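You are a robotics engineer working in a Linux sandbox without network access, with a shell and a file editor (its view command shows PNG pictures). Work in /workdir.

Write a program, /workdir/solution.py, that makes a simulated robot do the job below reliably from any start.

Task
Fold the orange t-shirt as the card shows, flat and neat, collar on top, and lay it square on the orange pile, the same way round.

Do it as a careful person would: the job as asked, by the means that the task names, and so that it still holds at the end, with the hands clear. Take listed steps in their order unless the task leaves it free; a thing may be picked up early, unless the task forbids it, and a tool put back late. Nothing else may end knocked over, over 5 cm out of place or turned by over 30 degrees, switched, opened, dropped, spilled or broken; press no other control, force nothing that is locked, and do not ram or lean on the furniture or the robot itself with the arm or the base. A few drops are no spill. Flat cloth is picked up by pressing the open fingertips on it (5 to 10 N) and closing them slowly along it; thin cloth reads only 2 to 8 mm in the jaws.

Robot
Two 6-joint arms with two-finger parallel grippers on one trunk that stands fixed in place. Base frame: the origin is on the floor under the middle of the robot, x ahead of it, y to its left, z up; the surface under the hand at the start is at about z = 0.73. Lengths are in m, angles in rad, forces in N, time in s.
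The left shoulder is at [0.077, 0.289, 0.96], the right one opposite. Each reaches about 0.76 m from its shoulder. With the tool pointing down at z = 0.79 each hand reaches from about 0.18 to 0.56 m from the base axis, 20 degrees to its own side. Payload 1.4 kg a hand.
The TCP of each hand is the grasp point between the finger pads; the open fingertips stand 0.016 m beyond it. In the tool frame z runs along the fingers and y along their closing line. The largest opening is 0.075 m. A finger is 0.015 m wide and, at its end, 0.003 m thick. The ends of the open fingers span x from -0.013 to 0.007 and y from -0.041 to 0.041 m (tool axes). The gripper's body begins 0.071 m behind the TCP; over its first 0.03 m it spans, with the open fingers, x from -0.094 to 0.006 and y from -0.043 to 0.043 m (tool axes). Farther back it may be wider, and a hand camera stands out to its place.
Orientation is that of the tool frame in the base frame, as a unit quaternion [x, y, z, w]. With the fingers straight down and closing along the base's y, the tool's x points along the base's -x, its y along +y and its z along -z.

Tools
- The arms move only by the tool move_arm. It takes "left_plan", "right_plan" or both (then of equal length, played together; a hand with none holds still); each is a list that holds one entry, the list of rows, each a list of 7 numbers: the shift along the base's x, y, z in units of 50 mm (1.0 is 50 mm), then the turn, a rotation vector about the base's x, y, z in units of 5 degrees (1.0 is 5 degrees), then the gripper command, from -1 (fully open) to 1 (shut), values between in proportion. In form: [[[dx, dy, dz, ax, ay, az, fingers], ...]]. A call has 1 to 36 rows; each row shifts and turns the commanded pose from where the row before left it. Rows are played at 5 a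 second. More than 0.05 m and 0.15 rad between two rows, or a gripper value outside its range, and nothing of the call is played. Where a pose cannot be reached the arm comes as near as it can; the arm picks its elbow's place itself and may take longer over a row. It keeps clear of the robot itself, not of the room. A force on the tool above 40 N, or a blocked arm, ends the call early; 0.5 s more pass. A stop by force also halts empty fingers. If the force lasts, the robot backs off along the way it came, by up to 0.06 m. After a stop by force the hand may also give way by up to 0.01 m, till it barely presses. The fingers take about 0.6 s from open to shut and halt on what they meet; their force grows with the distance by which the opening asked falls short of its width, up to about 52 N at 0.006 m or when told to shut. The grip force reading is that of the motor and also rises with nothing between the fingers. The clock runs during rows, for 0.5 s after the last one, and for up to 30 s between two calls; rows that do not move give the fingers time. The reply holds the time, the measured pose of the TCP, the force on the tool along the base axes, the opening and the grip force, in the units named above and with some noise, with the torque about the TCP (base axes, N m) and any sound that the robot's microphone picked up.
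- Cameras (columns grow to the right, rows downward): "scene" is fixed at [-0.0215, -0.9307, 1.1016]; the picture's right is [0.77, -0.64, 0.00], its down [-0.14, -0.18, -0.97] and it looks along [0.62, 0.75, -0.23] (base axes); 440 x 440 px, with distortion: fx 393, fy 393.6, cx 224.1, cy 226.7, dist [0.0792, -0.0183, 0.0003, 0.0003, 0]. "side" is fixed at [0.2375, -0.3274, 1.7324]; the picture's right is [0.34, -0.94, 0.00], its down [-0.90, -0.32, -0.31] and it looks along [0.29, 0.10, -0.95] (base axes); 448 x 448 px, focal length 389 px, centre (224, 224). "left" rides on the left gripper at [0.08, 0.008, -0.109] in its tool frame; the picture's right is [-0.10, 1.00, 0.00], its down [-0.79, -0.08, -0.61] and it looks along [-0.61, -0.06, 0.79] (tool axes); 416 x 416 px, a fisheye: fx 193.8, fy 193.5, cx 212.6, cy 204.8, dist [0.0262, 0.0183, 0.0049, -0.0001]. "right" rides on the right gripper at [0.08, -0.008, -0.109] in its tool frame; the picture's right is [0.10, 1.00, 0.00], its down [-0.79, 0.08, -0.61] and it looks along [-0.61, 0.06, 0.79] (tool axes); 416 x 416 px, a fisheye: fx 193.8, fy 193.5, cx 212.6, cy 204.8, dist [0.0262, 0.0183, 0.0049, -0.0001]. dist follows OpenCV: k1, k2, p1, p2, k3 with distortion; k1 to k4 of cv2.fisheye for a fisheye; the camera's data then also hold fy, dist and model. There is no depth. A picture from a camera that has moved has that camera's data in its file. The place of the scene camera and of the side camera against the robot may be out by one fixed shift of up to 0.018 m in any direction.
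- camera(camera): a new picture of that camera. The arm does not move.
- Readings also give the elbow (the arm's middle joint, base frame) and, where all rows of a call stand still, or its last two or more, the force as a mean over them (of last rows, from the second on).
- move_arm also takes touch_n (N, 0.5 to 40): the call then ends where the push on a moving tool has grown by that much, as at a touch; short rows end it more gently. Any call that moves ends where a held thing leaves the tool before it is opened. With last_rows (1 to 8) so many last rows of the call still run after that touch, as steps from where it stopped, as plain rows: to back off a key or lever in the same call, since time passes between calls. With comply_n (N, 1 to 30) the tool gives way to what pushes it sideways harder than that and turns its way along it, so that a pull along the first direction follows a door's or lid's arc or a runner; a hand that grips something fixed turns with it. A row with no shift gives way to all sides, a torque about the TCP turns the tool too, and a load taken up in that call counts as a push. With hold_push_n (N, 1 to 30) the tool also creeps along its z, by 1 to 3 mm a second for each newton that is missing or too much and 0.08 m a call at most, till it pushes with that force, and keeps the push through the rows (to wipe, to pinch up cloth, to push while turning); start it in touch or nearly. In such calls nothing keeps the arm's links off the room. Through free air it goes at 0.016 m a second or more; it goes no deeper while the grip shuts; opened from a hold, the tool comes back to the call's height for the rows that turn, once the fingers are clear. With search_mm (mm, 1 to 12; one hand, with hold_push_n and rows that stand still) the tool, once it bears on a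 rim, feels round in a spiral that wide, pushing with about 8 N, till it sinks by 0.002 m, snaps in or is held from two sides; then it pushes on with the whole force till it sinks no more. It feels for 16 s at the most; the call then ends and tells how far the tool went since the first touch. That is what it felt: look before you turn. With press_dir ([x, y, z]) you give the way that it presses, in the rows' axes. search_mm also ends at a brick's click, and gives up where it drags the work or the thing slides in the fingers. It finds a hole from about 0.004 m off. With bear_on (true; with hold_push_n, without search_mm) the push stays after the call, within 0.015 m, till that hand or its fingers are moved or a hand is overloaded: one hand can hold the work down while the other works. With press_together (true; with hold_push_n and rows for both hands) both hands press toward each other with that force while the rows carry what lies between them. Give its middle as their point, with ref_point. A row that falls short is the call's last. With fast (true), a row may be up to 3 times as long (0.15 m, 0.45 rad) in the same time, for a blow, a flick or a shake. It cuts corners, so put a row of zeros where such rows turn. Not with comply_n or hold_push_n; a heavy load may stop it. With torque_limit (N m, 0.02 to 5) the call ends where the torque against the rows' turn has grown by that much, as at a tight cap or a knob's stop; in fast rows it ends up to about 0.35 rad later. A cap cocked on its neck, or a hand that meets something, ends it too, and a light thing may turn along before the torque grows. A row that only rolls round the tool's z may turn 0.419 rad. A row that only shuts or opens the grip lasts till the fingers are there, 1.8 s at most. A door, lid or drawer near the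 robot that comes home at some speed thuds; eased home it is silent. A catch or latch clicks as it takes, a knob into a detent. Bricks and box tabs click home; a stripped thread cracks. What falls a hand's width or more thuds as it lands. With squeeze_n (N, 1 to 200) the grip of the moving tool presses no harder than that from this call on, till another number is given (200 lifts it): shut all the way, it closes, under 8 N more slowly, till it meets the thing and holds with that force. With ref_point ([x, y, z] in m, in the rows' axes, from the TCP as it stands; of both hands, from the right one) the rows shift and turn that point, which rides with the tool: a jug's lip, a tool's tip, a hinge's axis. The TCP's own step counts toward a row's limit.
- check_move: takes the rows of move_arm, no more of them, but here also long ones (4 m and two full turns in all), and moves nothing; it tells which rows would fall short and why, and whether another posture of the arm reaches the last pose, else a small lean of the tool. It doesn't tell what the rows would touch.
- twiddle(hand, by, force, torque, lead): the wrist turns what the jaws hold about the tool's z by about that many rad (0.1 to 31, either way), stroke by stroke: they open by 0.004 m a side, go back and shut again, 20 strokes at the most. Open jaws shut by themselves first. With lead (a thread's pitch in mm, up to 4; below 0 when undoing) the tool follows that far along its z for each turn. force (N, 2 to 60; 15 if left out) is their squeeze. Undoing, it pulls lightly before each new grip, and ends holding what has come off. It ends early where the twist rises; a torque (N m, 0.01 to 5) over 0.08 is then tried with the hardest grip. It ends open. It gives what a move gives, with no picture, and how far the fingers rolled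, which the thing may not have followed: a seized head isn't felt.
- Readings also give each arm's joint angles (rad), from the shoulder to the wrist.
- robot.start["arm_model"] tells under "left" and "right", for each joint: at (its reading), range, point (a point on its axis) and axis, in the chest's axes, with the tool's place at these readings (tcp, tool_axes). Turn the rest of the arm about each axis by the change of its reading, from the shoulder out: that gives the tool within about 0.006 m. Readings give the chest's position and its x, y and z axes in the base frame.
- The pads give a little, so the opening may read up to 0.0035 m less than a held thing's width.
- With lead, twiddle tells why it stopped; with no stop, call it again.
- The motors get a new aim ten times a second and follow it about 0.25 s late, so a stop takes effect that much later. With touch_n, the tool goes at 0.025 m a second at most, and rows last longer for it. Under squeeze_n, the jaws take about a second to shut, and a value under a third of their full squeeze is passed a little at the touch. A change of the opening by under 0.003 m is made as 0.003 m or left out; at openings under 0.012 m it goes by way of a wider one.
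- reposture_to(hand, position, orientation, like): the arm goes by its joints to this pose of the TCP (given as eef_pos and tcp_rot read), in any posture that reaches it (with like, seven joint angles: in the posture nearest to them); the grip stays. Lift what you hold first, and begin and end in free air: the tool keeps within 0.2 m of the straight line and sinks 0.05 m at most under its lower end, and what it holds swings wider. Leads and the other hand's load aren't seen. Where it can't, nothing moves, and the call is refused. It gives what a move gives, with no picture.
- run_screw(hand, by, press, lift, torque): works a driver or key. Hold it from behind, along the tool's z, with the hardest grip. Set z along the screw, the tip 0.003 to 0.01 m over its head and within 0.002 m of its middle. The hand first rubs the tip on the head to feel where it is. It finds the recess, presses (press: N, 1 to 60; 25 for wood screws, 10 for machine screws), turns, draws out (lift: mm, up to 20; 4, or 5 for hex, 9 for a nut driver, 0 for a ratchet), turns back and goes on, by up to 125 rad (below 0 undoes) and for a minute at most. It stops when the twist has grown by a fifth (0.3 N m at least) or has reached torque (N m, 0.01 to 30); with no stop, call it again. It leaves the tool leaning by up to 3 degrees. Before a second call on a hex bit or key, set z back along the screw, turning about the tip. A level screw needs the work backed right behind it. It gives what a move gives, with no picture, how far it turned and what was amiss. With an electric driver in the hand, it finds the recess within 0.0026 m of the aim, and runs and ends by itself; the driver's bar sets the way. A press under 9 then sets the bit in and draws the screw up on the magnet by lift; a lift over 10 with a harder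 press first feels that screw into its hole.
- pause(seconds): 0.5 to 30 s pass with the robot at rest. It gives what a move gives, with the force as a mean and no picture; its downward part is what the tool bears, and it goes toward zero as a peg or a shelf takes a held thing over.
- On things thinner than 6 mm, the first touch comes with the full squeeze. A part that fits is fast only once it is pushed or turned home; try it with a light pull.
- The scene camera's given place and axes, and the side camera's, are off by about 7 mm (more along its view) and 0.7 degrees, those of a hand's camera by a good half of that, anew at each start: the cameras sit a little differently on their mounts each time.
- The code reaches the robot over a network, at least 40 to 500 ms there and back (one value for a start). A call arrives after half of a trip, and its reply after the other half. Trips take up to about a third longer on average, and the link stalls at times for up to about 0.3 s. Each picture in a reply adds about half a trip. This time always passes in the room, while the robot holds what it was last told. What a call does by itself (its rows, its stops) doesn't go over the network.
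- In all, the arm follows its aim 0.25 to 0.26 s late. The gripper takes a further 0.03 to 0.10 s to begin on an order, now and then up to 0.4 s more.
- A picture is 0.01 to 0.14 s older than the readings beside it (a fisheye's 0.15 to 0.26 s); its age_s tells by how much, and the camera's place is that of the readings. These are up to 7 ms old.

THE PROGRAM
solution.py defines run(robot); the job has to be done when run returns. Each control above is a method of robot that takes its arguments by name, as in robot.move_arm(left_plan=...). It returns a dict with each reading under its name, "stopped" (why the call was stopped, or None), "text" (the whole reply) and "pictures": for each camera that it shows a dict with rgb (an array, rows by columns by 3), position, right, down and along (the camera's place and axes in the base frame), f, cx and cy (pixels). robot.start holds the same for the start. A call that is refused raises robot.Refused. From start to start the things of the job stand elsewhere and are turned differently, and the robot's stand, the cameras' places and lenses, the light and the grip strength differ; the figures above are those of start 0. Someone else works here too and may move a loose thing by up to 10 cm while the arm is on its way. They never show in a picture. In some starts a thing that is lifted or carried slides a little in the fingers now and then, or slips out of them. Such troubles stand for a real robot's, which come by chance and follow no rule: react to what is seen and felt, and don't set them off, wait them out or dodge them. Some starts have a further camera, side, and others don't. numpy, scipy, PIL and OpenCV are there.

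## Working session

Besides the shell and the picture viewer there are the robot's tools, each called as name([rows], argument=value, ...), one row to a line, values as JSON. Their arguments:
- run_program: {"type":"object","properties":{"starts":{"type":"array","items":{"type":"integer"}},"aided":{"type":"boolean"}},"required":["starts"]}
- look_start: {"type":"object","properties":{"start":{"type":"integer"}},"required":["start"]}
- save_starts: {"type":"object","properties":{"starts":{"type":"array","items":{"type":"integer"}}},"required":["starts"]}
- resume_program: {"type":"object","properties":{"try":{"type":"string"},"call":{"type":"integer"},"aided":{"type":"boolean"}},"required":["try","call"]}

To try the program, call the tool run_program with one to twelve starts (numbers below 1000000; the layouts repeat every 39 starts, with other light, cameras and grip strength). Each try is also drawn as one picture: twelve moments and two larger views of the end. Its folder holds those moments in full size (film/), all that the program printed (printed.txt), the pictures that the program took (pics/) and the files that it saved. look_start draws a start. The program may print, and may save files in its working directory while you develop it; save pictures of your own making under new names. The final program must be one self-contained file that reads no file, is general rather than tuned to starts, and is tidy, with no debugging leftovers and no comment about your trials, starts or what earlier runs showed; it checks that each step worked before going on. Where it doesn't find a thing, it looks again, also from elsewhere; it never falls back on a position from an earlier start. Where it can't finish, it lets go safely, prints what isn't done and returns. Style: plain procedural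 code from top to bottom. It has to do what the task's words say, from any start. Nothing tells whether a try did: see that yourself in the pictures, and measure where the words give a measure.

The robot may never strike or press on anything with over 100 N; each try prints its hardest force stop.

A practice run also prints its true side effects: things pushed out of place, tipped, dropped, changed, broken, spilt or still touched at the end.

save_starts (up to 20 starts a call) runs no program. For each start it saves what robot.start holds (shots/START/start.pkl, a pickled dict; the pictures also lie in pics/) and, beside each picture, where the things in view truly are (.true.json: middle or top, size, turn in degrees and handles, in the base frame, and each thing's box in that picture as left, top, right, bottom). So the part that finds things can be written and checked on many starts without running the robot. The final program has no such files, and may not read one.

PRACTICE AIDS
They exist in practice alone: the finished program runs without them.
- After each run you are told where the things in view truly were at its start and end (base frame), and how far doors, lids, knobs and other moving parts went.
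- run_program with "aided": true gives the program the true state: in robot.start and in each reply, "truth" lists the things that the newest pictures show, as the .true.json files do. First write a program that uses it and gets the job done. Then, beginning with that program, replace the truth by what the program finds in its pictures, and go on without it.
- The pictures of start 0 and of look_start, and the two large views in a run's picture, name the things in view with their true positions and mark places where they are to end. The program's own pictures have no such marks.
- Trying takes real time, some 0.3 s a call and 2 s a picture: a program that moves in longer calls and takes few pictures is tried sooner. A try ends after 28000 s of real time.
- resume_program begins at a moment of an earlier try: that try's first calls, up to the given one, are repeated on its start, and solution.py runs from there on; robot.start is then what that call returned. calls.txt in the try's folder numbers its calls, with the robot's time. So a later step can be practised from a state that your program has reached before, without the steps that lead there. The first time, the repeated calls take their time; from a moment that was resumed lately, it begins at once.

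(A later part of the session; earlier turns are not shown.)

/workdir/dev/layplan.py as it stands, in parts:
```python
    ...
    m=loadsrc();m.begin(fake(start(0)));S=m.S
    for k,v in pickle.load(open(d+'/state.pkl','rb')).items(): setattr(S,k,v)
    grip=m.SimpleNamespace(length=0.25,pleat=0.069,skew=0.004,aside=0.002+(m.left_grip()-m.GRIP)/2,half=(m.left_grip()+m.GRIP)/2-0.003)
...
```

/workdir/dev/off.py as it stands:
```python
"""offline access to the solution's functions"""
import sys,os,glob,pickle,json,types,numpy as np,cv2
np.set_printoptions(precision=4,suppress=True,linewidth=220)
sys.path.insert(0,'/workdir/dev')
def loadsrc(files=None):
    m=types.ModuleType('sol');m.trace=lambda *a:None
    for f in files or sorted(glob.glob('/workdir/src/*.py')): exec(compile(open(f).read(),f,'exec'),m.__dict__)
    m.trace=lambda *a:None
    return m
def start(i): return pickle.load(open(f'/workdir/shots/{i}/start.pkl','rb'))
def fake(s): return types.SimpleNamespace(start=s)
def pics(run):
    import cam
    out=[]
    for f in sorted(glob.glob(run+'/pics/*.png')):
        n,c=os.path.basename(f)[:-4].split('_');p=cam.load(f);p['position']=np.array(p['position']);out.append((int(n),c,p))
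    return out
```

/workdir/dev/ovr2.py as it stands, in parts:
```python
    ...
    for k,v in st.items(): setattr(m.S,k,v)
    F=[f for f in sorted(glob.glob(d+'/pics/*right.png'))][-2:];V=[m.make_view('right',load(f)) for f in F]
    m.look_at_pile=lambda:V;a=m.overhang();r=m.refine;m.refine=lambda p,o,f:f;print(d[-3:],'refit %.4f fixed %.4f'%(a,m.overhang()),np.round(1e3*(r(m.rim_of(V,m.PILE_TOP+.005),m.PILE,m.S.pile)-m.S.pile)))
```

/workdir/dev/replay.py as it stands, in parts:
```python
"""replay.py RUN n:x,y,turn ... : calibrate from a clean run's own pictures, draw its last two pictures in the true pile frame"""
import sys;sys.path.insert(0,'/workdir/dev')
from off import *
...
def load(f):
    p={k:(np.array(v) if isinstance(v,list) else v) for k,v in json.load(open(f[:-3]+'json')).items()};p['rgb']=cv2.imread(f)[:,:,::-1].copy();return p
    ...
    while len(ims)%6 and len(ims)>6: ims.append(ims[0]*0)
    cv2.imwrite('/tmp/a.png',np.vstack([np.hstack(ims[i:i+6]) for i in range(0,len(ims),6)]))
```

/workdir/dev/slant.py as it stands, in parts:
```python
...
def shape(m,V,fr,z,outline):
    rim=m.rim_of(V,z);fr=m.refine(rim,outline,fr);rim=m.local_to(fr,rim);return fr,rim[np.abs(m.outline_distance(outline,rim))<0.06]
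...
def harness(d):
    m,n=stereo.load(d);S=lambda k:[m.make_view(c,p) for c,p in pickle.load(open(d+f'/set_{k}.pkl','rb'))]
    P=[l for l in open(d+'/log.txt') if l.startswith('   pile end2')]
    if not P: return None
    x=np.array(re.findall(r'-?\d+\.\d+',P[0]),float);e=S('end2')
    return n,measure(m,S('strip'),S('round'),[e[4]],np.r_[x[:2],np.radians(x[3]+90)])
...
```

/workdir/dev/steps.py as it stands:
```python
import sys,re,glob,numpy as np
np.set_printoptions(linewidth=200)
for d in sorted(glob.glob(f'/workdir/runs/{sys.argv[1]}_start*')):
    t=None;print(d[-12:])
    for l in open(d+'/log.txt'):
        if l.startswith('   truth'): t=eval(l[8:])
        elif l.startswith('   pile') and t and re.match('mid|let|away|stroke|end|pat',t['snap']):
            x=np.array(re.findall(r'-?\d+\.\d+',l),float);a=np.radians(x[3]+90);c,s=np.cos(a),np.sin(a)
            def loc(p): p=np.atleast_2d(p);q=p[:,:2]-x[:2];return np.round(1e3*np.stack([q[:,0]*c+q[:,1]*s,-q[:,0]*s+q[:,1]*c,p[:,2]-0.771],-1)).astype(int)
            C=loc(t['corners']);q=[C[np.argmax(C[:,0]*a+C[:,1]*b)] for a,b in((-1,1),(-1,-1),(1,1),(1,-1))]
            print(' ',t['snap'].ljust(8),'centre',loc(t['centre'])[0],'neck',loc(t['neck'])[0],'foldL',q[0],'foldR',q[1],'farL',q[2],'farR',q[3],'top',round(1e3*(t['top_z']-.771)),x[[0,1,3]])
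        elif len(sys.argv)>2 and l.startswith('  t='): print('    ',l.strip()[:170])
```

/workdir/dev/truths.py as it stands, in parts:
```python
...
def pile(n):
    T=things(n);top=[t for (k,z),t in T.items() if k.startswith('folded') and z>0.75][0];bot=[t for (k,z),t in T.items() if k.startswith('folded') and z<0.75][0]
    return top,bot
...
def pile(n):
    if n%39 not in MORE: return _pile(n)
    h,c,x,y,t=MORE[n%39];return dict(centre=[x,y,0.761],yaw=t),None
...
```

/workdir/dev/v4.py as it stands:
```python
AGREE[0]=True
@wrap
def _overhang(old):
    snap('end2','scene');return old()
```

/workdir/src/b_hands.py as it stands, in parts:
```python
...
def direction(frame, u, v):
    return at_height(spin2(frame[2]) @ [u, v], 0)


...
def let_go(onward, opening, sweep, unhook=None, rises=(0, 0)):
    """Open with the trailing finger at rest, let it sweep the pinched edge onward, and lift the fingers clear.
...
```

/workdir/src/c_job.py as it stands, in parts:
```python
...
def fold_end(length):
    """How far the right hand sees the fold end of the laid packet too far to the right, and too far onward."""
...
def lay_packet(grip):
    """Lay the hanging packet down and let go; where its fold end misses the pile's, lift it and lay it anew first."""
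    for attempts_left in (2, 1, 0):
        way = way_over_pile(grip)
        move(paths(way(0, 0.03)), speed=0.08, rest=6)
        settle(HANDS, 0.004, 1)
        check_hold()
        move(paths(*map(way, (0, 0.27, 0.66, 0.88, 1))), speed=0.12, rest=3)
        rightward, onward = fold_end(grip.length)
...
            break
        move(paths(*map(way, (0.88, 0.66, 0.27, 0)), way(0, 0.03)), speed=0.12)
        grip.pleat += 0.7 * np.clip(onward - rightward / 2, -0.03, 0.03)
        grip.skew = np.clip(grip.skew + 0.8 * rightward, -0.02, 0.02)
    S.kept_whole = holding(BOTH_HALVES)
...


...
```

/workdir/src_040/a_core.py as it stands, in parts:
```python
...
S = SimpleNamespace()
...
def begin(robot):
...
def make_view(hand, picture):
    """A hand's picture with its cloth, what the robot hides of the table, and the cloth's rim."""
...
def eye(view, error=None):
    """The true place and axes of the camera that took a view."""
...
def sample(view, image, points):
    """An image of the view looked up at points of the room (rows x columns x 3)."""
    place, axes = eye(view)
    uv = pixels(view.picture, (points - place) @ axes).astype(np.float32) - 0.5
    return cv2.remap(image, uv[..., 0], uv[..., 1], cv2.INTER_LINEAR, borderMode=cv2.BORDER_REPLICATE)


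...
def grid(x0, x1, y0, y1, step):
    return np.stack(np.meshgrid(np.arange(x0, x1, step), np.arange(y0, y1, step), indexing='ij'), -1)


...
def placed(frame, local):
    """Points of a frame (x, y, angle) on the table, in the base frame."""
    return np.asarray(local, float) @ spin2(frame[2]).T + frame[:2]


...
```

resume_program(try="040_start469", call=145, aided=true)

```text
start 469: the program ran to its end; ended at 327 s after 21 calls; force stops 0; side effects: none; picture: runs/043_start469/film.png
truly, at the start (base frame, m): orange t-shirt middle [0.434, -0.05, 0.732], its own corners (two of the hem, then the upper outer ends) [[0.174, 0.132, 0.732], [0.174, -0.232, 0.733], [0.561, -0.325, 0.733], [0.561, 0.224, 0.733]], the middle of its top edge [0.658, -0.05, 0.732], 100% lying open; folded orange t-shirt middle [0.351, -0.454, 0.761], turned -69.0 degrees; folded orange t-shirt middle [0.349, -0.448, 0.74], turned -71.0 degrees; small brown beer bottle middle [0.38, 0.503, 0.8], turned -10.0 degrees; small green beer bottle middle [0.467, 0.503, 0.8], turned 60.0 degrees
truly, at the end (base frame, m): orange t-shirt middle [0.331, -0.46, 0.784], its own corners (two of the hem, then the upper outer ends) [[0.413, -0.379, 0.782], [0.408, -0.448, 0.781], [0.349, -0.398, 0.79], [0.379, -0.478, 0.785]], the middle of its top edge [0.445, -0.411, 0.776], 27% lying open; folded orange t-shirt middle [0.351, -0.454, 0.761], turned -69.0 degrees; folded orange t-shirt middle [0.349, -0.448, 0.74], turned -71.0 degrees; folding card middle [0.703, -0.483, 0.863], turned -91.0 degrees; small brown beer bottle middle [0.38, 0.503, 0.8], turned -10.0 degrees; small green beer bottle middle [0.467, 0.503, 0.8], turned 60.0 degrees; small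 green beer bottle middle [0.467, 0.589, 0.8], turned 20.0 degrees
```

```bash
cd /workdir; python3 dev/steps.py 043 v | tail -17; grep MID runs/043*/log.txt
```

```text
     t=292.4 w=101 l [ 0.201  -0.433   0.9916] err[ 5  1 -5] F[-1  8 -1] w0.0076 g50 r [ 0.2386 -0.5587  0.9882] err[-4  6 -5] F[-2  6 -3] w0.0081 g15
     t=293.7 w=110 l [ 0.201  -0.4335  0.9928] err[ 5  1 -4] F[-1  4  0] w0.0076 g49 r [ 0.24   -0.5604  0.9898] err[-2  4 -3] F[-4  5 -2] w0.0081 g15
     t=299.8 w=160 l [ 0.3801 -0.3724  0.8066] err[-4 -5 13] F[-6  9  4] w0.0076 g50 r [ 0.4184 -0.4967  0.7934] err[-9  2 -1] F[-5  3  3] w0.0083 g17
  mid0     centre [-25   2  15] neck [29  8 36] foldL [-120  105   11] foldR [-135  -95    3] farL [ 50 102  28] farR [ 49 -96   7] top 53 [  0.351  -0.454 -69.   ]
     t=303.8 w=203 l [ 0.408  -0.3523  0.8014] err[  1   5 -11] F[ 1  0 -2] w0.0498 g0 r [ 0.4503 -0.4917  0.7977] err[ 0 -1 -5] F[-6  4  1] w0.0504 g0
  let0     centre [-23   2  13] neck [48  6 28] foldL [-120  105   10] foldR [-135  -95    3] farL [88 94  7] farR [ 75 -92   3] top 43 [  0.351  -0.454 -69.   ]
     t=306.3 w=219 l [ 0.4637 -0.3338  0.8145] err[-1  2  2] F[-5  9  4] w0.0498 g0 r [ 0.5083 -0.4719  0.798 ] err[ 0 -2 -5] F[-6  5  0] w0.0504 g0
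  let1     centre [-22   2  13] neck [54  4 23] foldL [-120  105   11] foldR [-135  -95    3] farL [87 99 19] farR [ 98 -79  15] top 54 [  0.351  -0.454 -69.   ]
     t=309.0 w=225 l [ 0.4643 -0.3355  0.8676] err[-1  1 -4] F[ 5 -7 -2] w0.0498 g0 r [ 0.5082 -0.4701  0.8569] err[ 0 -1 -6] F[ 6 -5  2] w0.0504 g0
  let2     centre [-22   2  13] neck [54  4 23] foldL [-120  105   11] foldR [-135  -95    3] farL [87 99 19] farR [ 98 -79  15] top 54 [  0.351  -0.454 -69.   ]
     t=313.8 w=229 l [0.3601 0.1982 0.9712] err[ 0 -2  1] F[ 3 -1  2] w0.0498 g0
  away     centre [-22   2  13] neck [54  4 23] foldL [-120  105   11] foldR [-135  -95    3] farL [87 99 19] farR [ 98 -79  15] top 54 [  0.351  -0.454 -69.   ]
     t=320.4 w=243 r [ 0.4945 -0.4545  0.8341] err[ 2 -2 -7] F[ 0 -1 -2] w0.0474 g0
  stroke0  centre [-21   2  13] neck [104   7   8] foldL [-120  105   11] foldR [-135  -95    3] farL [ 92 101  17] farR [ 97 -81   8] top 42 [  0.351  -0.454 -69.   ]
     t=325.7 w=263 r [ 0.4651 -0.3642  0.8394] err[ 5 -2 -2] F[ 0 -1 -2] w0.0474 g0
  stroke1  centre [-21   2  13] neck [103   6   5] foldL [-120  105   11] foldR [-135  -95    3] farL [ 93 100  16] farR [ 97 -81   8] top 42 [  0.351  -0.454 -69.   ]
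  end2     centre [-21   2  13] neck [103   6   5] foldL [-120  105   11] foldR [-135  -95    3] farL [ 93 100  16] farR [ 97 -81   8] top 42 [  0.351  -0.454 -69.   ]
MID mid0 -0.0040 -0.0007
```

```bash
cd /workdir; python3 - <<'EOF'
def rep(a,b):
    global s
    assert s.count(a)==1,a
    s=s.replace(a,b)
p='/workdir/src/c_job.py';s=open(p).read()
rep('''    let_go(direction(S.pile, 1, 0), 0.05, grip.pleat - 0.01, rises=(0.019, 0.005))
''','''    # On a pile that is turned to the left, the fingers lie across the packet's thick edge and have to sweep higher.
    rises = np.interp(S.pile[2], [0.19, 0.3], [0, 1]) * np.array([0.018, 0.005])
    let_go(direction(S.pile, 1, 0), 0.05, grip.pleat - 0.01, rises=rises)
''')
open(p,'w').write(s)
EOF
cat > dev/endv.py <<'EOF'
"""endv.py RUN: last two pictures of harness runs in the true pile frame"""
import sys;sys.path.insert(0,'/workdir/dev')
from replay import *
import re
ims=[]
for d in sorted(glob.glob(f'/workdir/runs/{sys.argv[1]}_start*')):
    P=[l for l in open(d+'/log.txt') if l.startswith('   pile end2')]
    if not P: continue
    x=np.array(re.findall(r'-?\d+\.\d+',P[-1]),float);fr=np.r_[x[:2],np.radians(x[3]+90)];n=d.split('start')[1]
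    m=loadsrc();m.begin(fake(start(0)))
    for k,v in pickle.load(open(d+'/state.pkl','rb')).items(): setattr(m.S,k,v)
    V=[m.make_view('right',load(f)) for f in sorted(glob.glob(d+'/pics/*right.png'))[-2:]]
    res=0.0009;g=m.grid(-0.16,0.16,-0.14,0.14,res)[::-1,::-1];P=np.dstack([m.placed(fr,g),np.full(g.shape[:2],0.785)])
    W=[(1.0001-m.sample(v,v.hidden.astype(np.float32),P))*((P-m.eye(v)[0])[...,2]/((P-m.eye(v)[0])**2).sum(-1))**12 for v in V]
    im=sum(w[...,None]*m.sample(v,v.picture['rgb'],P) for w,v in zip(W,V))/sum(W)[...,None];im=im[:,:,::-1]
    im=np.clip(im*(200/np.percentile(im[130:220,90:220,2],40)),0,255).astype(np.uint8).copy()
    px=lambda u,w:(int((g[0,0,1]-w)/res),int((g[0,0,0]-u)/res))
    cv2.rectangle(im,px(.122,.1075),px(-.122,-.1075),(255,0,0),1);cv2.rectangle(im,px(.14,.1255),px(-.14,-.1255),(0,160,0),1);cv2.putText(im,n,(5,15),0,0.55,(255,0,0),2);ims.append(im)
while len(ims)%6 and len(ims)>6: ims.append(ims[0]*0)
cv2.imwrite('/tmp/a.png',np.vstack([np.hstack(ims[i:i+6]) for i in range(0,len(ims),6)]))
EOF
python3 dev/endv.py 040; python3 dev/steps.py 040 | grep -A4 "283\|485\|528"
```

```text
040_start283
  mid0     centre [-28 -10  14] neck [34 -8 28] foldL [-122   88    0] foldR [-128 -114   11] farL [44 98 24] farR [  50 -111   19] top 58 [  0.38   -0.449 -71.   ]
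  mid1     centre [-19  -7  14] neck [46 -6 28] foldL [-110  101   13] foldR [-130 -103   15] farL [68 91 22] farR [  56 -109   11] top 55 [  0.38   -0.449 -71.   ]
  mid2     centre [-13  -7  14] neck [53 -8 28] foldL [-102  106    9] foldR [-127  -99   16] farL [76 90 22] farR [  56 -114   23] top 54 [  0.38   -0.449 -71.   ]
  end2     centre [-10  -6  11] neck [110  -6  14] foldL [-102  106    8] foldR [-129  -98   10] farL [125  78  10] farR [  95 -114   -3] top 32 [  0.38   -0.449 -71.   ]
--
040_start485
  mid0     centre [-15   2  17] neck [25  1 39] foldL [-111  103   14] foldR [-104  -98   21] farL [51 84 13] farR [ 53 -98   6] top 52 [  0.316  -0.436 -91.   ]
  mid1     centre [-27   3  16] neck [13  2 36] foldL [-124  108   13] foldR [-118  -97   20] farL [41 84 13] farR [ 42 -98   7] top 51 [  0.316  -0.436 -91.   ]
  mid2     centre [-30  -3  16] neck [ 9  0 35] foldL [-132   99    8] foldR [-118 -106    9] farL [37 80  9] farR [  40 -101    7] top 52 [  0.316  -0.436 -91.   ]
  end2     centre [-22   2  11] neck [101  10   2] foldL [-133  102    4] foldR [-122 -101   16] farL [ 88 105  10] farR [100 -97   6] top 28 [  0.316  -0.436 -91.   ]
--
040_start528
  mid0     centre [-7 -7 22] neck [28 -5 40] foldL [-85  92   5] foldR [-104 -103   11] farL [45 99 51] farR [  45 -106   20] top 78 [  0.357  -0.463 -76.   ]
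  mid1     centre [-21  -4  21] neck [14 -5 37] foldL [-102   96    4] foldR [-121 -101   15] farL [33 99 50] farR [  31 -103   17] top 74 [  0.357  -0.463 -76.   ]
  end2     centre [-9 -2 11] neck [103  -1   9] foldL [-102   99    4] foldR [-122  -94   17] farL [106  96  12] farR [ 102 -111   -1] top 31 [  0.357  -0.463 -76.   ]
040_start530
```

View /tmp/a.png

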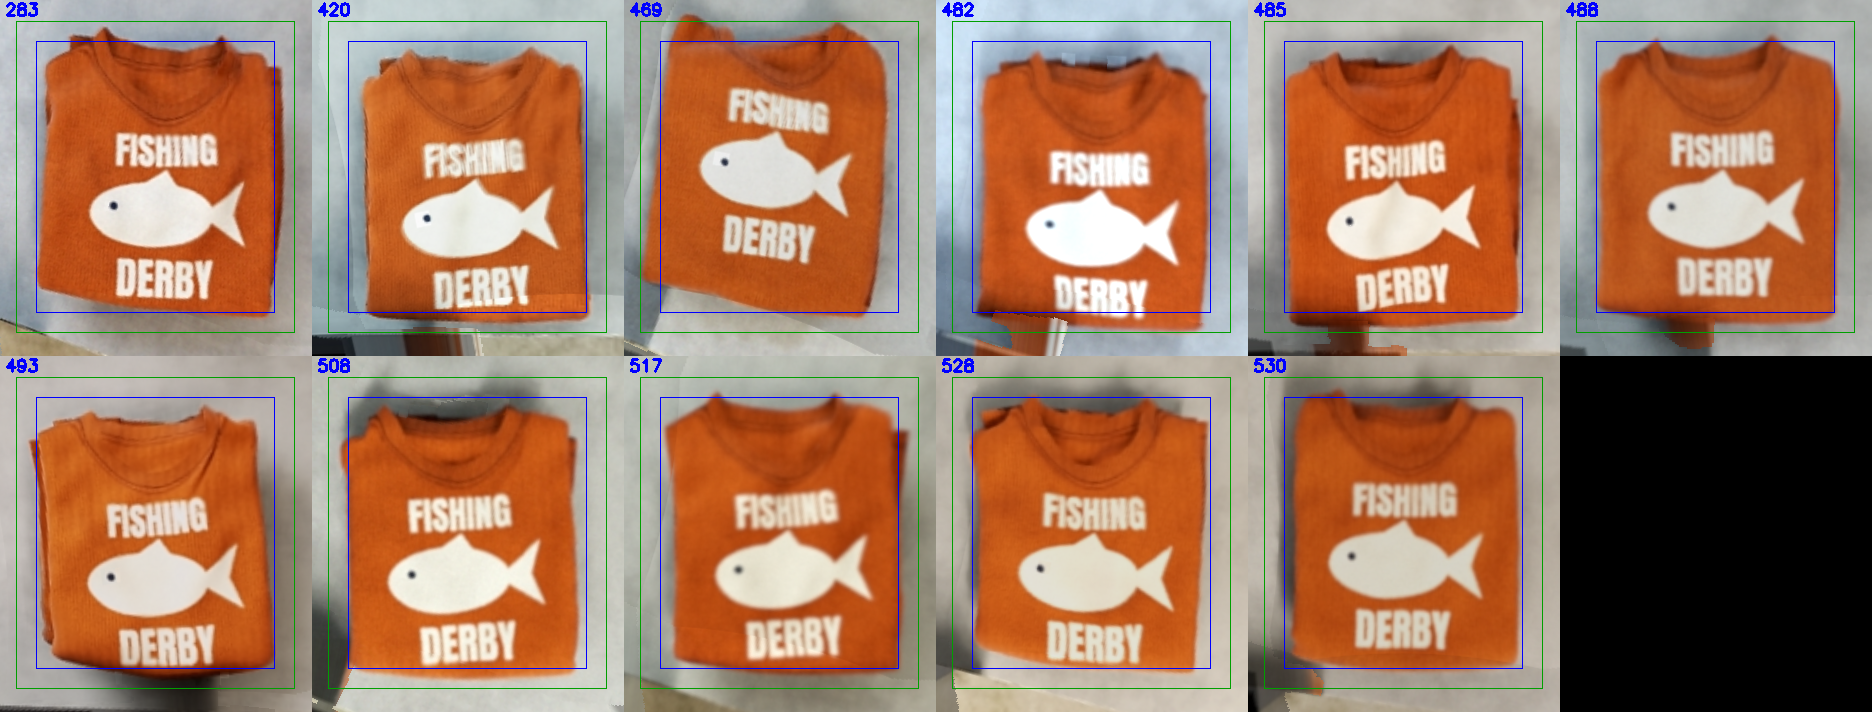

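```bash
cd /workdir; python3 - <<'EOF'
def rep(a,b):
    global s
    assert s.count(a)==1,a
    s=s.replace(a,b)
p='/workdir/src/c_job.py';s=open(p).read()
rep('''        rightward, onward = fold_end(grip.length)
''','''        rightward, onward = np.clip(fold_end(grip.length), -0.025, 0.025)
''')
rep('''        grip.pleat += 0.7 * np.clip(onward - rightward / 2, -0.03, 0.03)
        grip.skew = np.clip(grip.skew + 0.8 * rightward, -0.02, 0.02)
''','''        twist = rightward * (0.45 if rightward > 0 else 0.8)
        grip.aside += 0.8 * rightward - twist
        grip.pleat += 0.7 * onward - twist / 2
        grip.skew = np.clip(grip.skew + twist, -0.02, 0.02)
''')
open(p,'w').write(s)
EOF
awk 'length>120{print FILENAME": "FNR}' src/*.py; bash dev/build.sh v4.py; python3 dev/mock.py 1 14 2>&1 | grep -v turn_round; cat src/*.py > solution.py; cp solution.py final_v3.py; cp -r src src_044; python3 -m pyflakes solution.py 2>&1 | head; sed -n '/^def lay_packet/,/^def stroke/p' solution.py
```

```text
start 1 [ 0.174 -0.05   0.   ] [ 0.351  -0.454   0.3665]
  call 115 turn_over_onto_pile GAP -0.007 rail upper t=281
  call 116 turn_over_onto_pile GAP -0.003 rail upper t=288
  call 117 turn_over_onto_pile GAP -0.008 rail upper t=290
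  call 118 turn_over_onto_pile GAP -0.008 rail upper t=291
  time 350 calls 128
start 14 [0.174 0.    0.   ] [ 0.33   -0.386   0.2618]
  call 32 turn_collar_away right to [ 0.661  -0.0489  0.736 ] room 0.018 camz 0.765 camx 0.440
  call 115 turn_over_onto_pile GAP 0.003 rail upper t=280
  call 116 turn_over_onto_pile GAP 0.002 rail upper t=286
  call 117 turn_over_onto_pile GAP 0.001 rail upper t=288
  call 118 turn_over_onto_pile GAP 0.001 rail upper t=289
  time 347 calls 128
python3.13: No module named pyflakes
def lay_packet(grip):
    """Lay the hanging packet down and let go; where its fold end misses the pile's, lift it and lay it anew first."""
    for attempts_left in (2, 1, 0):
        way = way_over_pile(grip)
        move(paths(way(0, 0.03)), speed=0.08, rest=6)
        settle(HANDS, 0.004, 1)
        check_hold()
        move(paths(*map(way, (0, 0.27, 0.66, 0.88, 1))), speed=0.12, rest=3)
        rightward, onward = np.clip(fold_end(grip.length), -0.025, 0.025)
        if (abs(rightward) < 0.0075 and abs(onward) < 0.011) or not attempts_left or not holding(BOTH_HALVES):
            break
        move(paths(*map(way, (0.88, 0.66, 0.27, 0)), way(0, 0.03)), speed=0.12)
        twist = rightward * (0.45 if rightward > 0 else 0.8)
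        grip.aside += 0.8 * rightward - twist
        grip.pleat += 0.7 * onward - twist / 2
        grip.skew = np.clip(grip.skew + twist, -0.02, 0.02)
    S.kept_whole = holding(BOTH_HALVES)
    # On a pile that is turned to the left, the fingers lie across the packet's thick edge and have to sweep higher.
    rises = np.interp(S.pile[2], [0.19, 0.3], [0, 1]) * np.array([0.018, 0.005])
    let_go(direction(S.pile, 1, 0), 0.05, grip.pleat - 0.01, rises=rises)


def turn_over_onto_pile(frame, rim, tries):
    """Lift the packet by its open end till it hangs, and lay it on the pile from the near edge on, collar up."""
    for _ in range(3):
        if np.any(np.abs(frame - pickup()) > [0.025, 0.025, 0.11]):
            frame, rim = find(PACKET, turn_round(frame, rim, tries), PACKET_RIM)
    move({'left': [((0.36, 0.25, 0.95), facing('left', 25, np.degrees(frame[2])))]})
    S.pile = find_pile(look_at_pile(), frame[:2], 0.17)
    grip = take_packet(frame, rim, tries)
    lift_packet(frame[2], grip)
    lay_packet(grip)
    move({'left': [(where('left')[0] + [0, 0.1, 0.06], facing('left', 55)), ((0.36, 0.2, 0.97), facing('left', 25))]})
    return S.pile


def stroke_collar():
```

run_program(starts=[547,569,521,537,512,32,33,34,35,36,37,38])

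```text
start 547: the program ran to its end; ended at 364 s after 153 calls; force stops 0; side effects: none; picture: runs/044_start547/film.png
truly, at the start (base frame, m): orange t-shirt middle [0.434, -0.05, 0.732], its own corners (two of the hem, then the upper outer ends) [[0.174, 0.132, 0.732], [0.174, -0.232, 0.733], [0.561, -0.325, 0.733], [0.561, 0.224, 0.733]], the middle of its top edge [0.658, -0.05, 0.732], 100% lying open; folded orange t-shirt middle [0.351, -0.454, 0.761], turned -69.0 degrees; folded orange t-shirt middle [0.349, -0.448, 0.74], turned -71.0 degrees
truly, at the end (base frame, m): orange t-shirt middle [0.336, -0.465, 0.781], its own corners (two of the hem, then the upper outer ends) [[0.429, -0.39, 0.782], [0.445, -0.449, 0.779], [0.329, -0.404, 0.786], [0.38, -0.503, 0.781]], the middle of its top edge [0.445, -0.412, 0.784], 27% lying open; folded orange t-shirt middle [0.351, -0.454, 0.761], turned -69.0 degrees; folded orange t-shirt middle [0.349, -0.448, 0.74], turned -71.0 degrees; small brown beer bottle middle [0.38, 0.503, 0.8], turned -10.0 degrees; small green beer bottle middle [0.467, 0.503, 0.8], turned 60.0 degrees; folding card middle [0.703, -0.483, 0.863], turned -91.0 degrees; small brown beer bottle middle [0.38, 0.589, 0.8], turned -50.0 degrees

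start 569: the program ran to its end; ended at 401 s after 188 calls; force stops 0; side effects: none; picture: runs/044_start569/film.png
truly, at the start (base frame, m): orange t-shirt middle [0.484, -0.1, 0.732], its own corners (two of the hem, then the upper outer ends) [[0.224, 0.082, 0.732], [0.224, -0.282, 0.733], [0.611, -0.375, 0.733], [0.611, 0.174, 0.733]], the middle of its top edge [0.708, -0.1, 0.732], 100% lying open; folded orange t-shirt middle [0.367, -0.486, 0.761], turned -98.0 degrees; folded orange t-shirt middle [0.364, -0.489, 0.74], turned -100.0 degrees
truly, at the end (base frame, m): orange t-shirt middle [0.346, -0.464, 0.782], its own corners (two of the hem, then the upper outer ends) [[0.458, -0.417, 0.782], [0.451, -0.451, 0.779], [0.357, -0.397, 0.788], [0.388, -0.518, 0.781]], the middle of its top edge [0.453, -0.432, 0.789], 25% lying open; folded orange t-shirt middle [0.364, -0.458, 0.761], turned -83.0 degrees; folded orange t-shirt middle [0.364, -0.451, 0.74], turned -86.0 degrees; small brown beer bottle middle [0.43, 0.453, 0.8], turned -10.0 degrees; small green beer bottle middle [0.517, 0.453, 0.8], turned 60.0 degrees; small brown beer bottle middle [0.43, 0.539, 0.8], turned -50.0 degrees; caddy floor middle [0.31, 0.535, 0.759], turned -90.0 degrees; small green beer bottle middle [0.517, 0.539, 0.8], turned 20.0 degrees; folding card middle [0.768, -0.531, 0.863], turned -93.0 degrees

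start 521: the program ran to its end; ended at 183 s after 109 calls; force stops 0; side effects: none; picture: runs/044_start521/film.png
truly, at the start (base frame, m): orange t-shirt middle [0.434, 0.0, 0.732], its own corners (two of the hem, then the upper outer ends) [[0.174, 0.182, 0.732], [0.174, -0.182, 0.733], [0.561, -0.275, 0.733], [0.561, 0.274, 0.733]], the middle of its top edge [0.658, 0.0, 0.732], 100% lying open; folded orange t-shirt middle [0.33, -0.386, 0.761], turned -75.0 degrees; folded orange t-shirt middle [0.329, -0.377, 0.74], turned -77.0 degrees; small brown beer bottle middle [0.38, 0.553, 0.8], turned -10.0 degrees; small green beer bottle middle [0.467, 0.553, 0.8], turned 60.0 degrees
truly, at the end (base frame, m): orange t-shirt middle [0.427, -0.056, 0.741], its own corners (two of the hem, then the upper outer ends) [[0.484, 0.036, 0.747], [0.409, 0.03, 0.747], [0.481, -0.006, 0.735], [0.433, -0.04, 0.75]], the middle of its top edge [0.421, 0.084, 0.732], 31% lying open; folded orange t-shirt middle [0.33, -0.386, 0.761], turned -75.0 degrees; folded orange t-shirt middle [0.329, -0.377, 0.74], turned -77.0 degrees; folding card middle [0.714, -0.42, 0.863], turned -89.0 degrees
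Stopped, because the hem is not folded up to the right length. Not done: turned over onto the pile, flat and square on the pile.

start 537: the program ran to its end; ended at 330 s after 160 calls; force stops 0; side effects: none; picture: runs/044_start537/film.png
truly, at the start (base frame, m): orange t-shirt middle [0.434, -0.05, 0.732], its own corners (two of the hem, then the upper outer ends) [[0.174, 0.132, 0.732], [0.174, -0.232, 0.733], [0.561, -0.325, 0.733], [0.561, 0.224, 0.733]], the middle of its top edge [0.658, -0.05, 0.732], 100% lying open; folded orange t-shirt middle [0.302, -0.434, 0.761], turned -91.0 degrees; folded orange t-shirt middle [0.299, -0.433, 0.74], turned -94.0 degrees; small brown beer bottle middle [0.38, 0.503, 0.8], turned -10.0 degrees
truly, at the end (base frame, m): orange t-shirt middle [0.289, -0.437, 0.782], its own corners (two of the hem, then the upper outer ends) [[0.398, -0.413, 0.782], [0.392, -0.461, 0.78], [0.31, -0.379, 0.785], [0.316, -0.478, 0.781]], the middle of its top edge [0.413, -0.437, 0.781], 27% lying open; folded orange t-shirt middle [0.302, -0.434, 0.761], turned -91.0 degrees; folded orange t-shirt middle [0.299, -0.433, 0.74], turned -94.0 degrees

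start 512: the program ran to its end; ended at 313 s after 159 calls; force stops 0; side effects: none; picture: runs/044_start512/film.png
truly, at the start (base frame, m): orange t-shirt middle [0.434, 0.05, 0.732], its own corners (two of the hem, then the upper outer ends) [[0.174, 0.232, 0.732], [0.174, -0.132, 0.733], [0.561, -0.225, 0.733], [0.561, 0.324, 0.733]], the middle of its top edge [0.658, 0.05, 0.732], 100% lying open; folded orange t-shirt middle [0.33, -0.358, 0.761], turned -81.0 degrees; folded orange t-shirt middle [0.33, -0.349, 0.74], turned -83.0 degrees
truly, at the end (base frame, m): orange t-shirt middle [0.302, -0.363, 0.782], its own corners (two of the hem, then the upper outer ends) [[0.391, -0.31, 0.781], [0.382, -0.406, 0.788], [0.323, -0.301, 0.788], [0.332, -0.402, 0.783]], the middle of its top edge [0.427, -0.346, 0.773], 27% lying open; folded orange t-shirt middle [0.331, -0.36, 0.761], turned -81.0 degrees; folded orange t-shirt middle [0.331, -0.35, 0.74], turned -84.0 degrees; folding card middle [0.734, -0.38, 0.863], turned -90.0 degrees; small brown beer bottle middle [0.38, 0.603, 0.8], turned -10.0 degrees

start 32: the program ran to its end; ended at 300 s after 158 calls; force stops 1, the hardest at 40 N; side effects: none; picture: runs/044_start32/film.png
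truly, at the start (base frame, m): orange t-shirt middle [0.434, 0.0, 0.732], its own corners (two of the hem, then the upper outer ends) [[0.174, 0.182, 0.732], [0.174, -0.182, 0.733], [0.561, -0.275, 0.733], [0.561, 0.274, 0.733]], the middle of its top edge [0.658, 0.0, 0.732], 100% lying open; folded orange t-shirt middle [0.372, -0.396, 0.761], turned -91.0 degrees; folded orange t-shirt middle [0.369, -0.394, 0.74], turned -94.0 degrees
truly, at the end (base frame, m): orange t-shirt middle [0.348, -0.398, 0.781], its own corners (two of the hem, then the upper outer ends) [[0.45, -0.353, 0.783], [0.444, -0.436, 0.777], [0.399, -0.346, 0.786], [0.378, -0.431, 0.783]], the middle of its top edge [0.474, -0.396, 0.773], 28% lying open; folded orange t-shirt middle [0.373, -0.396, 0.761], turned -91.0 degrees; folded orange t-shirt middle [0.37, -0.394, 0.74], turned -94.0 degrees; small brown beer bottle middle [0.38, 0.553, 0.8], turned -10.0 degrees; folding card middle [0.739, -0.384, 0.863], turned -90.0 degrees; small green beer bottle middle [0.467, 0.553, 0.8], turned 60.0 degrees

start 33: the program ran to its end; ended at 345 s after 157 calls; force stops 0; side effects: none; picture: runs/044_start33/film.png
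truly, at the start (base frame, m): orange t-shirt middle [0.484, 0.1, 0.732], its own corners (two of the hem, then the upper outer ends) [[0.224, 0.282, 0.732], [0.224, -0.082, 0.733], [0.611, -0.175, 0.733], [0.611, 0.374, 0.733]], the middle of its top edge [0.708, 0.1, 0.732], 100% lying open; folded orange t-shirt middle [0.406, -0.296, 0.761], turned -103.0 degrees; folded orange t-shirt middle [0.404, -0.297, 0.74], turned -105.0 degrees
truly, at the end (base frame, m): orange t-shirt middle [0.396, -0.291, 0.782], its own corners (two of the hem, then the upper outer ends) [[0.513, -0.288, 0.783], [0.492, -0.342, 0.785], [0.437, -0.241, 0.785], [0.414, -0.353, 0.783]], the middle of its top edge [0.51, -0.315, 0.782], 26% lying open; folded orange t-shirt middle [0.409, -0.297, 0.761], turned -103.0 degrees; folded orange t-shirt middle [0.406, -0.297, 0.74], turned -105.0 degrees; folding card middle [0.776, -0.296, 0.863], turned -89.0 degrees

start 34: the program ran to its end; ended at 323 s after 177 calls; force stops 0; side effects: none; picture: runs/044_start34/film.png
truly, at the start (base frame, m): orange t-shirt middle [0.484, -0.1, 0.732], its own corners (two of the hem, then the upper outer ends) [[0.224, 0.082, 0.732], [0.224, -0.282, 0.733], [0.611, -0.375, 0.733], [0.611, 0.174, 0.733]], the middle of its top edge [0.708, -0.1, 0.732], 100% lying open; folded orange t-shirt middle [0.377, -0.469, 0.761], turned -90.0 degrees; folded orange t-shirt middle [0.374, -0.466, 0.74], turned -92.0 degrees; small brown beer bottle middle [0.43, 0.453, 0.8], turned -10.0 degrees; small green beer bottle middle [0.517, 0.453, 0.8], turned 60.0 degrees
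truly, at the end (base frame, m): orange t-shirt middle [0.386, -0.453, 0.782], its own corners (two of the hem, then the upper outer ends) [[0.462, -0.383, 0.784], [0.489, -0.441, 0.783], [0.404, -0.385, 0.789], [0.433, -0.487, 0.78]], the middle of its top edge [0.496, -0.399, 0.772], 26% lying open; folded orange t-shirt middle [0.391, -0.449, 0.761], turned -70.0 degrees; folded orange t-shirt middle [0.389, -0.442, 0.74], turned -73.0 degrees; small brown beer bottle middle [0.43, 0.453, 0.8], turned -10.0 degrees; small green beer bottle middle [0.517, 0.453, 0.8], turned 60.0 degrees; small brown beer bottle middle [0.43, 0.539, 0.8], turned -50.0 degrees; caddy floor middle [0.31, 0.535, 0.759], turned -90.0 degrees; small green beer bottle middle [0.517, 0.539, 0.8], turned 20.0 degrees; folding card middle [0.769, -0.516, 0.863], turned -93.0 degrees
Stopped, because the shirt stands out beyond the pile's edges. Not done: flat and square on the pile.

start 35: the program ran to its end; ended at 295 s after 154 calls; force stops 0; side effects: none; picture: runs/044_start35/film.png
truly, at the start (base frame, m): orange t-shirt middle [0.434, 0.0, 0.732], its own corners (two of the hem, then the upper outer ends) [[0.174, 0.182, 0.732], [0.174, -0.182, 0.733], [0.561, -0.275, 0.733], [0.561, 0.274, 0.733]], the middle of its top edge [0.658, 0.0, 0.732], 100% lying open; folded orange t-shirt middle [0.311, -0.364, 0.761], turned -90.0 degrees; folded orange t-shirt middle [0.308, -0.361, 0.74], turned -93.0 degrees
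truly, at the end (base frame, m): orange t-shirt middle [0.314, -0.365, 0.782], its own corners (two of the hem, then the upper outer ends) [[0.42, -0.34, 0.782], [0.393, -0.393, 0.777], [0.359, -0.308, 0.786], [0.347, -0.416, 0.785]], the middle of its top edge [0.436, -0.362, 0.765], 27% lying open; folded orange t-shirt middle [0.311, -0.364, 0.761], turned -90.0 degrees; folded orange t-shirt middle [0.308, -0.361, 0.74], turned -93.0 degrees; small brown beer bottle middle [0.38, 0.553, 0.8], turned -10.0 degrees; small green beer bottle middle [0.467, 0.553, 0.8], turned 60.0 degrees

start 36: the program ran to its end; ended at 332 s after 176 calls; force stops 0; side effects: none; picture: runs/044_start36/film.png
truly, at the start (base frame, m): orange t-shirt middle [0.434, -0.1, 0.732], its own corners (two of the hem, then the upper outer ends) [[0.174, 0.082, 0.732], [0.174, -0.282, 0.733], [0.561, -0.375, 0.733], [0.561, 0.174, 0.733]], the middle of its top edge [0.658, -0.1, 0.732], 100% lying open; folded orange t-shirt middle [0.347, -0.508, 0.761], turned -67.0 degrees; folded orange t-shirt middle [0.345, -0.503, 0.74], turned -70.0 degrees; folding card middle [0.738, -0.529, 0.863], turned -89.0 degrees
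truly, at the end (base frame, m): orange t-shirt middle [0.293, -0.527, 0.81], its own corners (two of the hem, then the upper outer ends) [[0.27, -0.482, 0.867], [0.312, -0.573, 0.835], [0.311, -0.493, 0.833], [0.319, -0.562, 0.815]], the middle of its top edge [0.275, -0.523, 0.846], 13% lying open; folded orange t-shirt middle [0.346, -0.479, 0.761], turned -58.0 degrees; folded orange t-shirt middle [0.342, -0.477, 0.74], turned -61.0 degrees; folding card middle [0.738, -0.529, 0.863], turned -89.0 degrees
Stopped, because a place was out of reach. Not done: turned over onto the pile, flat and square on the pile.

start 37: the program ran to its end; ended at 291 s after 153 calls; force stops 1, the hardest at 40 N; side effects: none; picture: runs/044_start37/film.png
truly, at the start (base frame, m): orange t-shirt middle [0.434, 0.0, 0.732], its own corners (two of the hem, then the upper outer ends) [[0.174, 0.182, 0.732], [0.174, -0.182, 0.733], [0.561, -0.275, 0.733], [0.561, 0.274, 0.733]], the middle of its top edge [0.658, 0.0, 0.732], 100% lying open; folded orange t-shirt middle [0.371, -0.408, 0.761], turned -86.0 degrees; folded orange t-shirt middle [0.37, -0.403, 0.74], turned -89.0 degrees
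truly, at the end (base frame, m): orange t-shirt middle [0.352, -0.416, 0.781], its own corners (two of the hem, then the upper outer ends) [[0.458, -0.369, 0.781], [0.432, -0.461, 0.784], [0.387, -0.357, 0.787], [0.387, -0.457, 0.781]], the middle of its top edge [0.477, -0.408, 0.773], 27% lying open; folded orange t-shirt middle [0.373, -0.408, 0.761], turned -86.0 degrees; folded orange t-shirt middle [0.372, -0.403, 0.74], turned -89.0 degrees; folding card middle [0.724, -0.419, 0.863], turned -93.0 degrees; small brown beer bottle middle [0.38, 0.553, 0.8], turned -10.0 degrees; small green beer bottle middle [0.467, 0.553, 0.8], turned 60.0 degrees

start 38: the program ran to its end; ended at 320 s after 159 calls; force stops 0; side effects: none; picture: runs/044_start38/film.png
truly, at the start (base frame, m): orange t-shirt middle [0.434, 0.0, 0.732], its own corners (two of the hem, then the upper outer ends) [[0.174, 0.182, 0.732], [0.174, -0.182, 0.733], [0.561, -0.275, 0.733], [0.561, 0.274, 0.733]], the middle of its top edge [0.658, 0.0, 0.732], 100% lying open; folded orange t-shirt middle [0.336, -0.406, 0.761], turned -83.0 degrees; folded orange t-shirt middle [0.337, -0.398, 0.74], turned -86.0 degrees
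truly, at the end (base frame, m): orange t-shirt middle [0.322, -0.404, 0.781], its own corners (two of the hem, then the upper outer ends) [[0.436, -0.349, 0.782], [0.437, -0.414, 0.779], [0.336, -0.349, 0.786], [0.346, -0.438, 0.781]], the middle of its top edge [0.437, -0.393, 0.779], 28% lying open; folded orange t-shirt middle [0.336, -0.406, 0.761], turned -83.0 degrees; folded orange t-shirt middle [0.337, -0.398, 0.74], turned -86.0 degrees; small brown beer bottle middle [0.38, 0.553, 0.8], turned -10.0 degrees; small green beer bottle middle [0.467, 0.553, 0.8], turned 60.0 degrees; folding card middle [0.727, -0.415, 0.863], turned -95.0 degrees
```

```bash
cd /workdir; python3 dev/replay.py 044 547:0.351,-0.454,-69 569:0.364,-0.458,-83 537:0.302,-0.434,-91 512:0.331,-0.36,-81 32:0.373,-0.396,-91 33:0.409,-0.297,-103 34:0.391,-0.449,-70 35:0.311,-0.364,-90 37:0.373,-0.408,-86 38:0.336,-0.406,-83; ls runs/044_start521/pics | tail -16 | tr '\n' ' '; tail -30 runs/044_start521/calls.txt | tr '\n' ';'; echo; tail -32 runs/044_start36/calls.txt | tr '\n' ';'
```

```text
537 pics 60 calibration miss max 0.0008
512 pics 61 calibration miss max 0.0008
34 pics 63 calibration miss max 0.0009
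35 pics 59 calibration miss max 0.0010
547 pics 59 calibration miss max 0.0006
569 pics 66 calibration miss max 0.0010
32 pics 59 calibration miss max 0.0008
33 pics 60 calibration miss max 0.0011
37 pics 59 calibration miss max 0.0012
38 pics 60 calibration miss max 0.0011
114_left.json 114_left.png 115_right.json 115_right.png 124_left.json 124_left.png 125_right.json 125_right.png 127_left.json 127_left.png 128_right.json 128_right.png 130_left.json 130_left.png 131_right.json 131_right.png 80 132.5 s camera;81 132.7 s camera;82 134.4 s move_arm;83 135.4 s move_arm;84 137.1 s move_arm;85 149.1 s move_arm;86 150.7 s move_arm;87 155.3 s move_arm;88 158.2 s move_arm;89 161.1 s move_arm;90 161.2 s camera;91 161.4 s camera;92 164.1 s move_arm;93 164.2 s camera;94 164.4 s camera;95 166.1 s move_arm;96 167.1 s move_arm;97 168.6 s move_arm;98 173.3 s move_arm;99 174.7 s move_arm;100 177.2 s move_arm;101 177.3 s camera;102 177.5 s camera;103 179.2 s move_arm;104 179.4 s camera;105 179.5 s camera;106 181.3 s move_arm;107 181.4 s camera;108 181.6 s camera;109 183.2 s move_arm;
145 262.5 s move_arm;146 266.7 s move_arm;147 267.0 s camera;148 271.4 s move_arm;149 271.7 s camera;150 274.5 s move_arm;151 277.1 s move_arm;152 277.4 s camera;153 277.9 s camera;154 279.6 s move_arm;155 280.9 s move_arm;156 282.6 s move_arm;157 300.3 s move_arm;158 302.3 s move_arm;159 310.9 s move_arm;160 311.8 s move_arm;161 312.9 s move_arm;162 314.2 s move_arm;163 315.2 s move_arm;164 316.1 s move_arm;165 317.1 s move_arm;166 318.2 s move_arm;167 320.4 s move_arm;168 321.4 s move_arm;169 322.5 s move_arm;170 324.8 s move_arm;171 326.3 s move_arm;172 327.6 s move_arm;173 328.6 s move_arm;174 329.6 s move_arm;175 330.6 s move_arm;176 332.1 s move_arm;
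```

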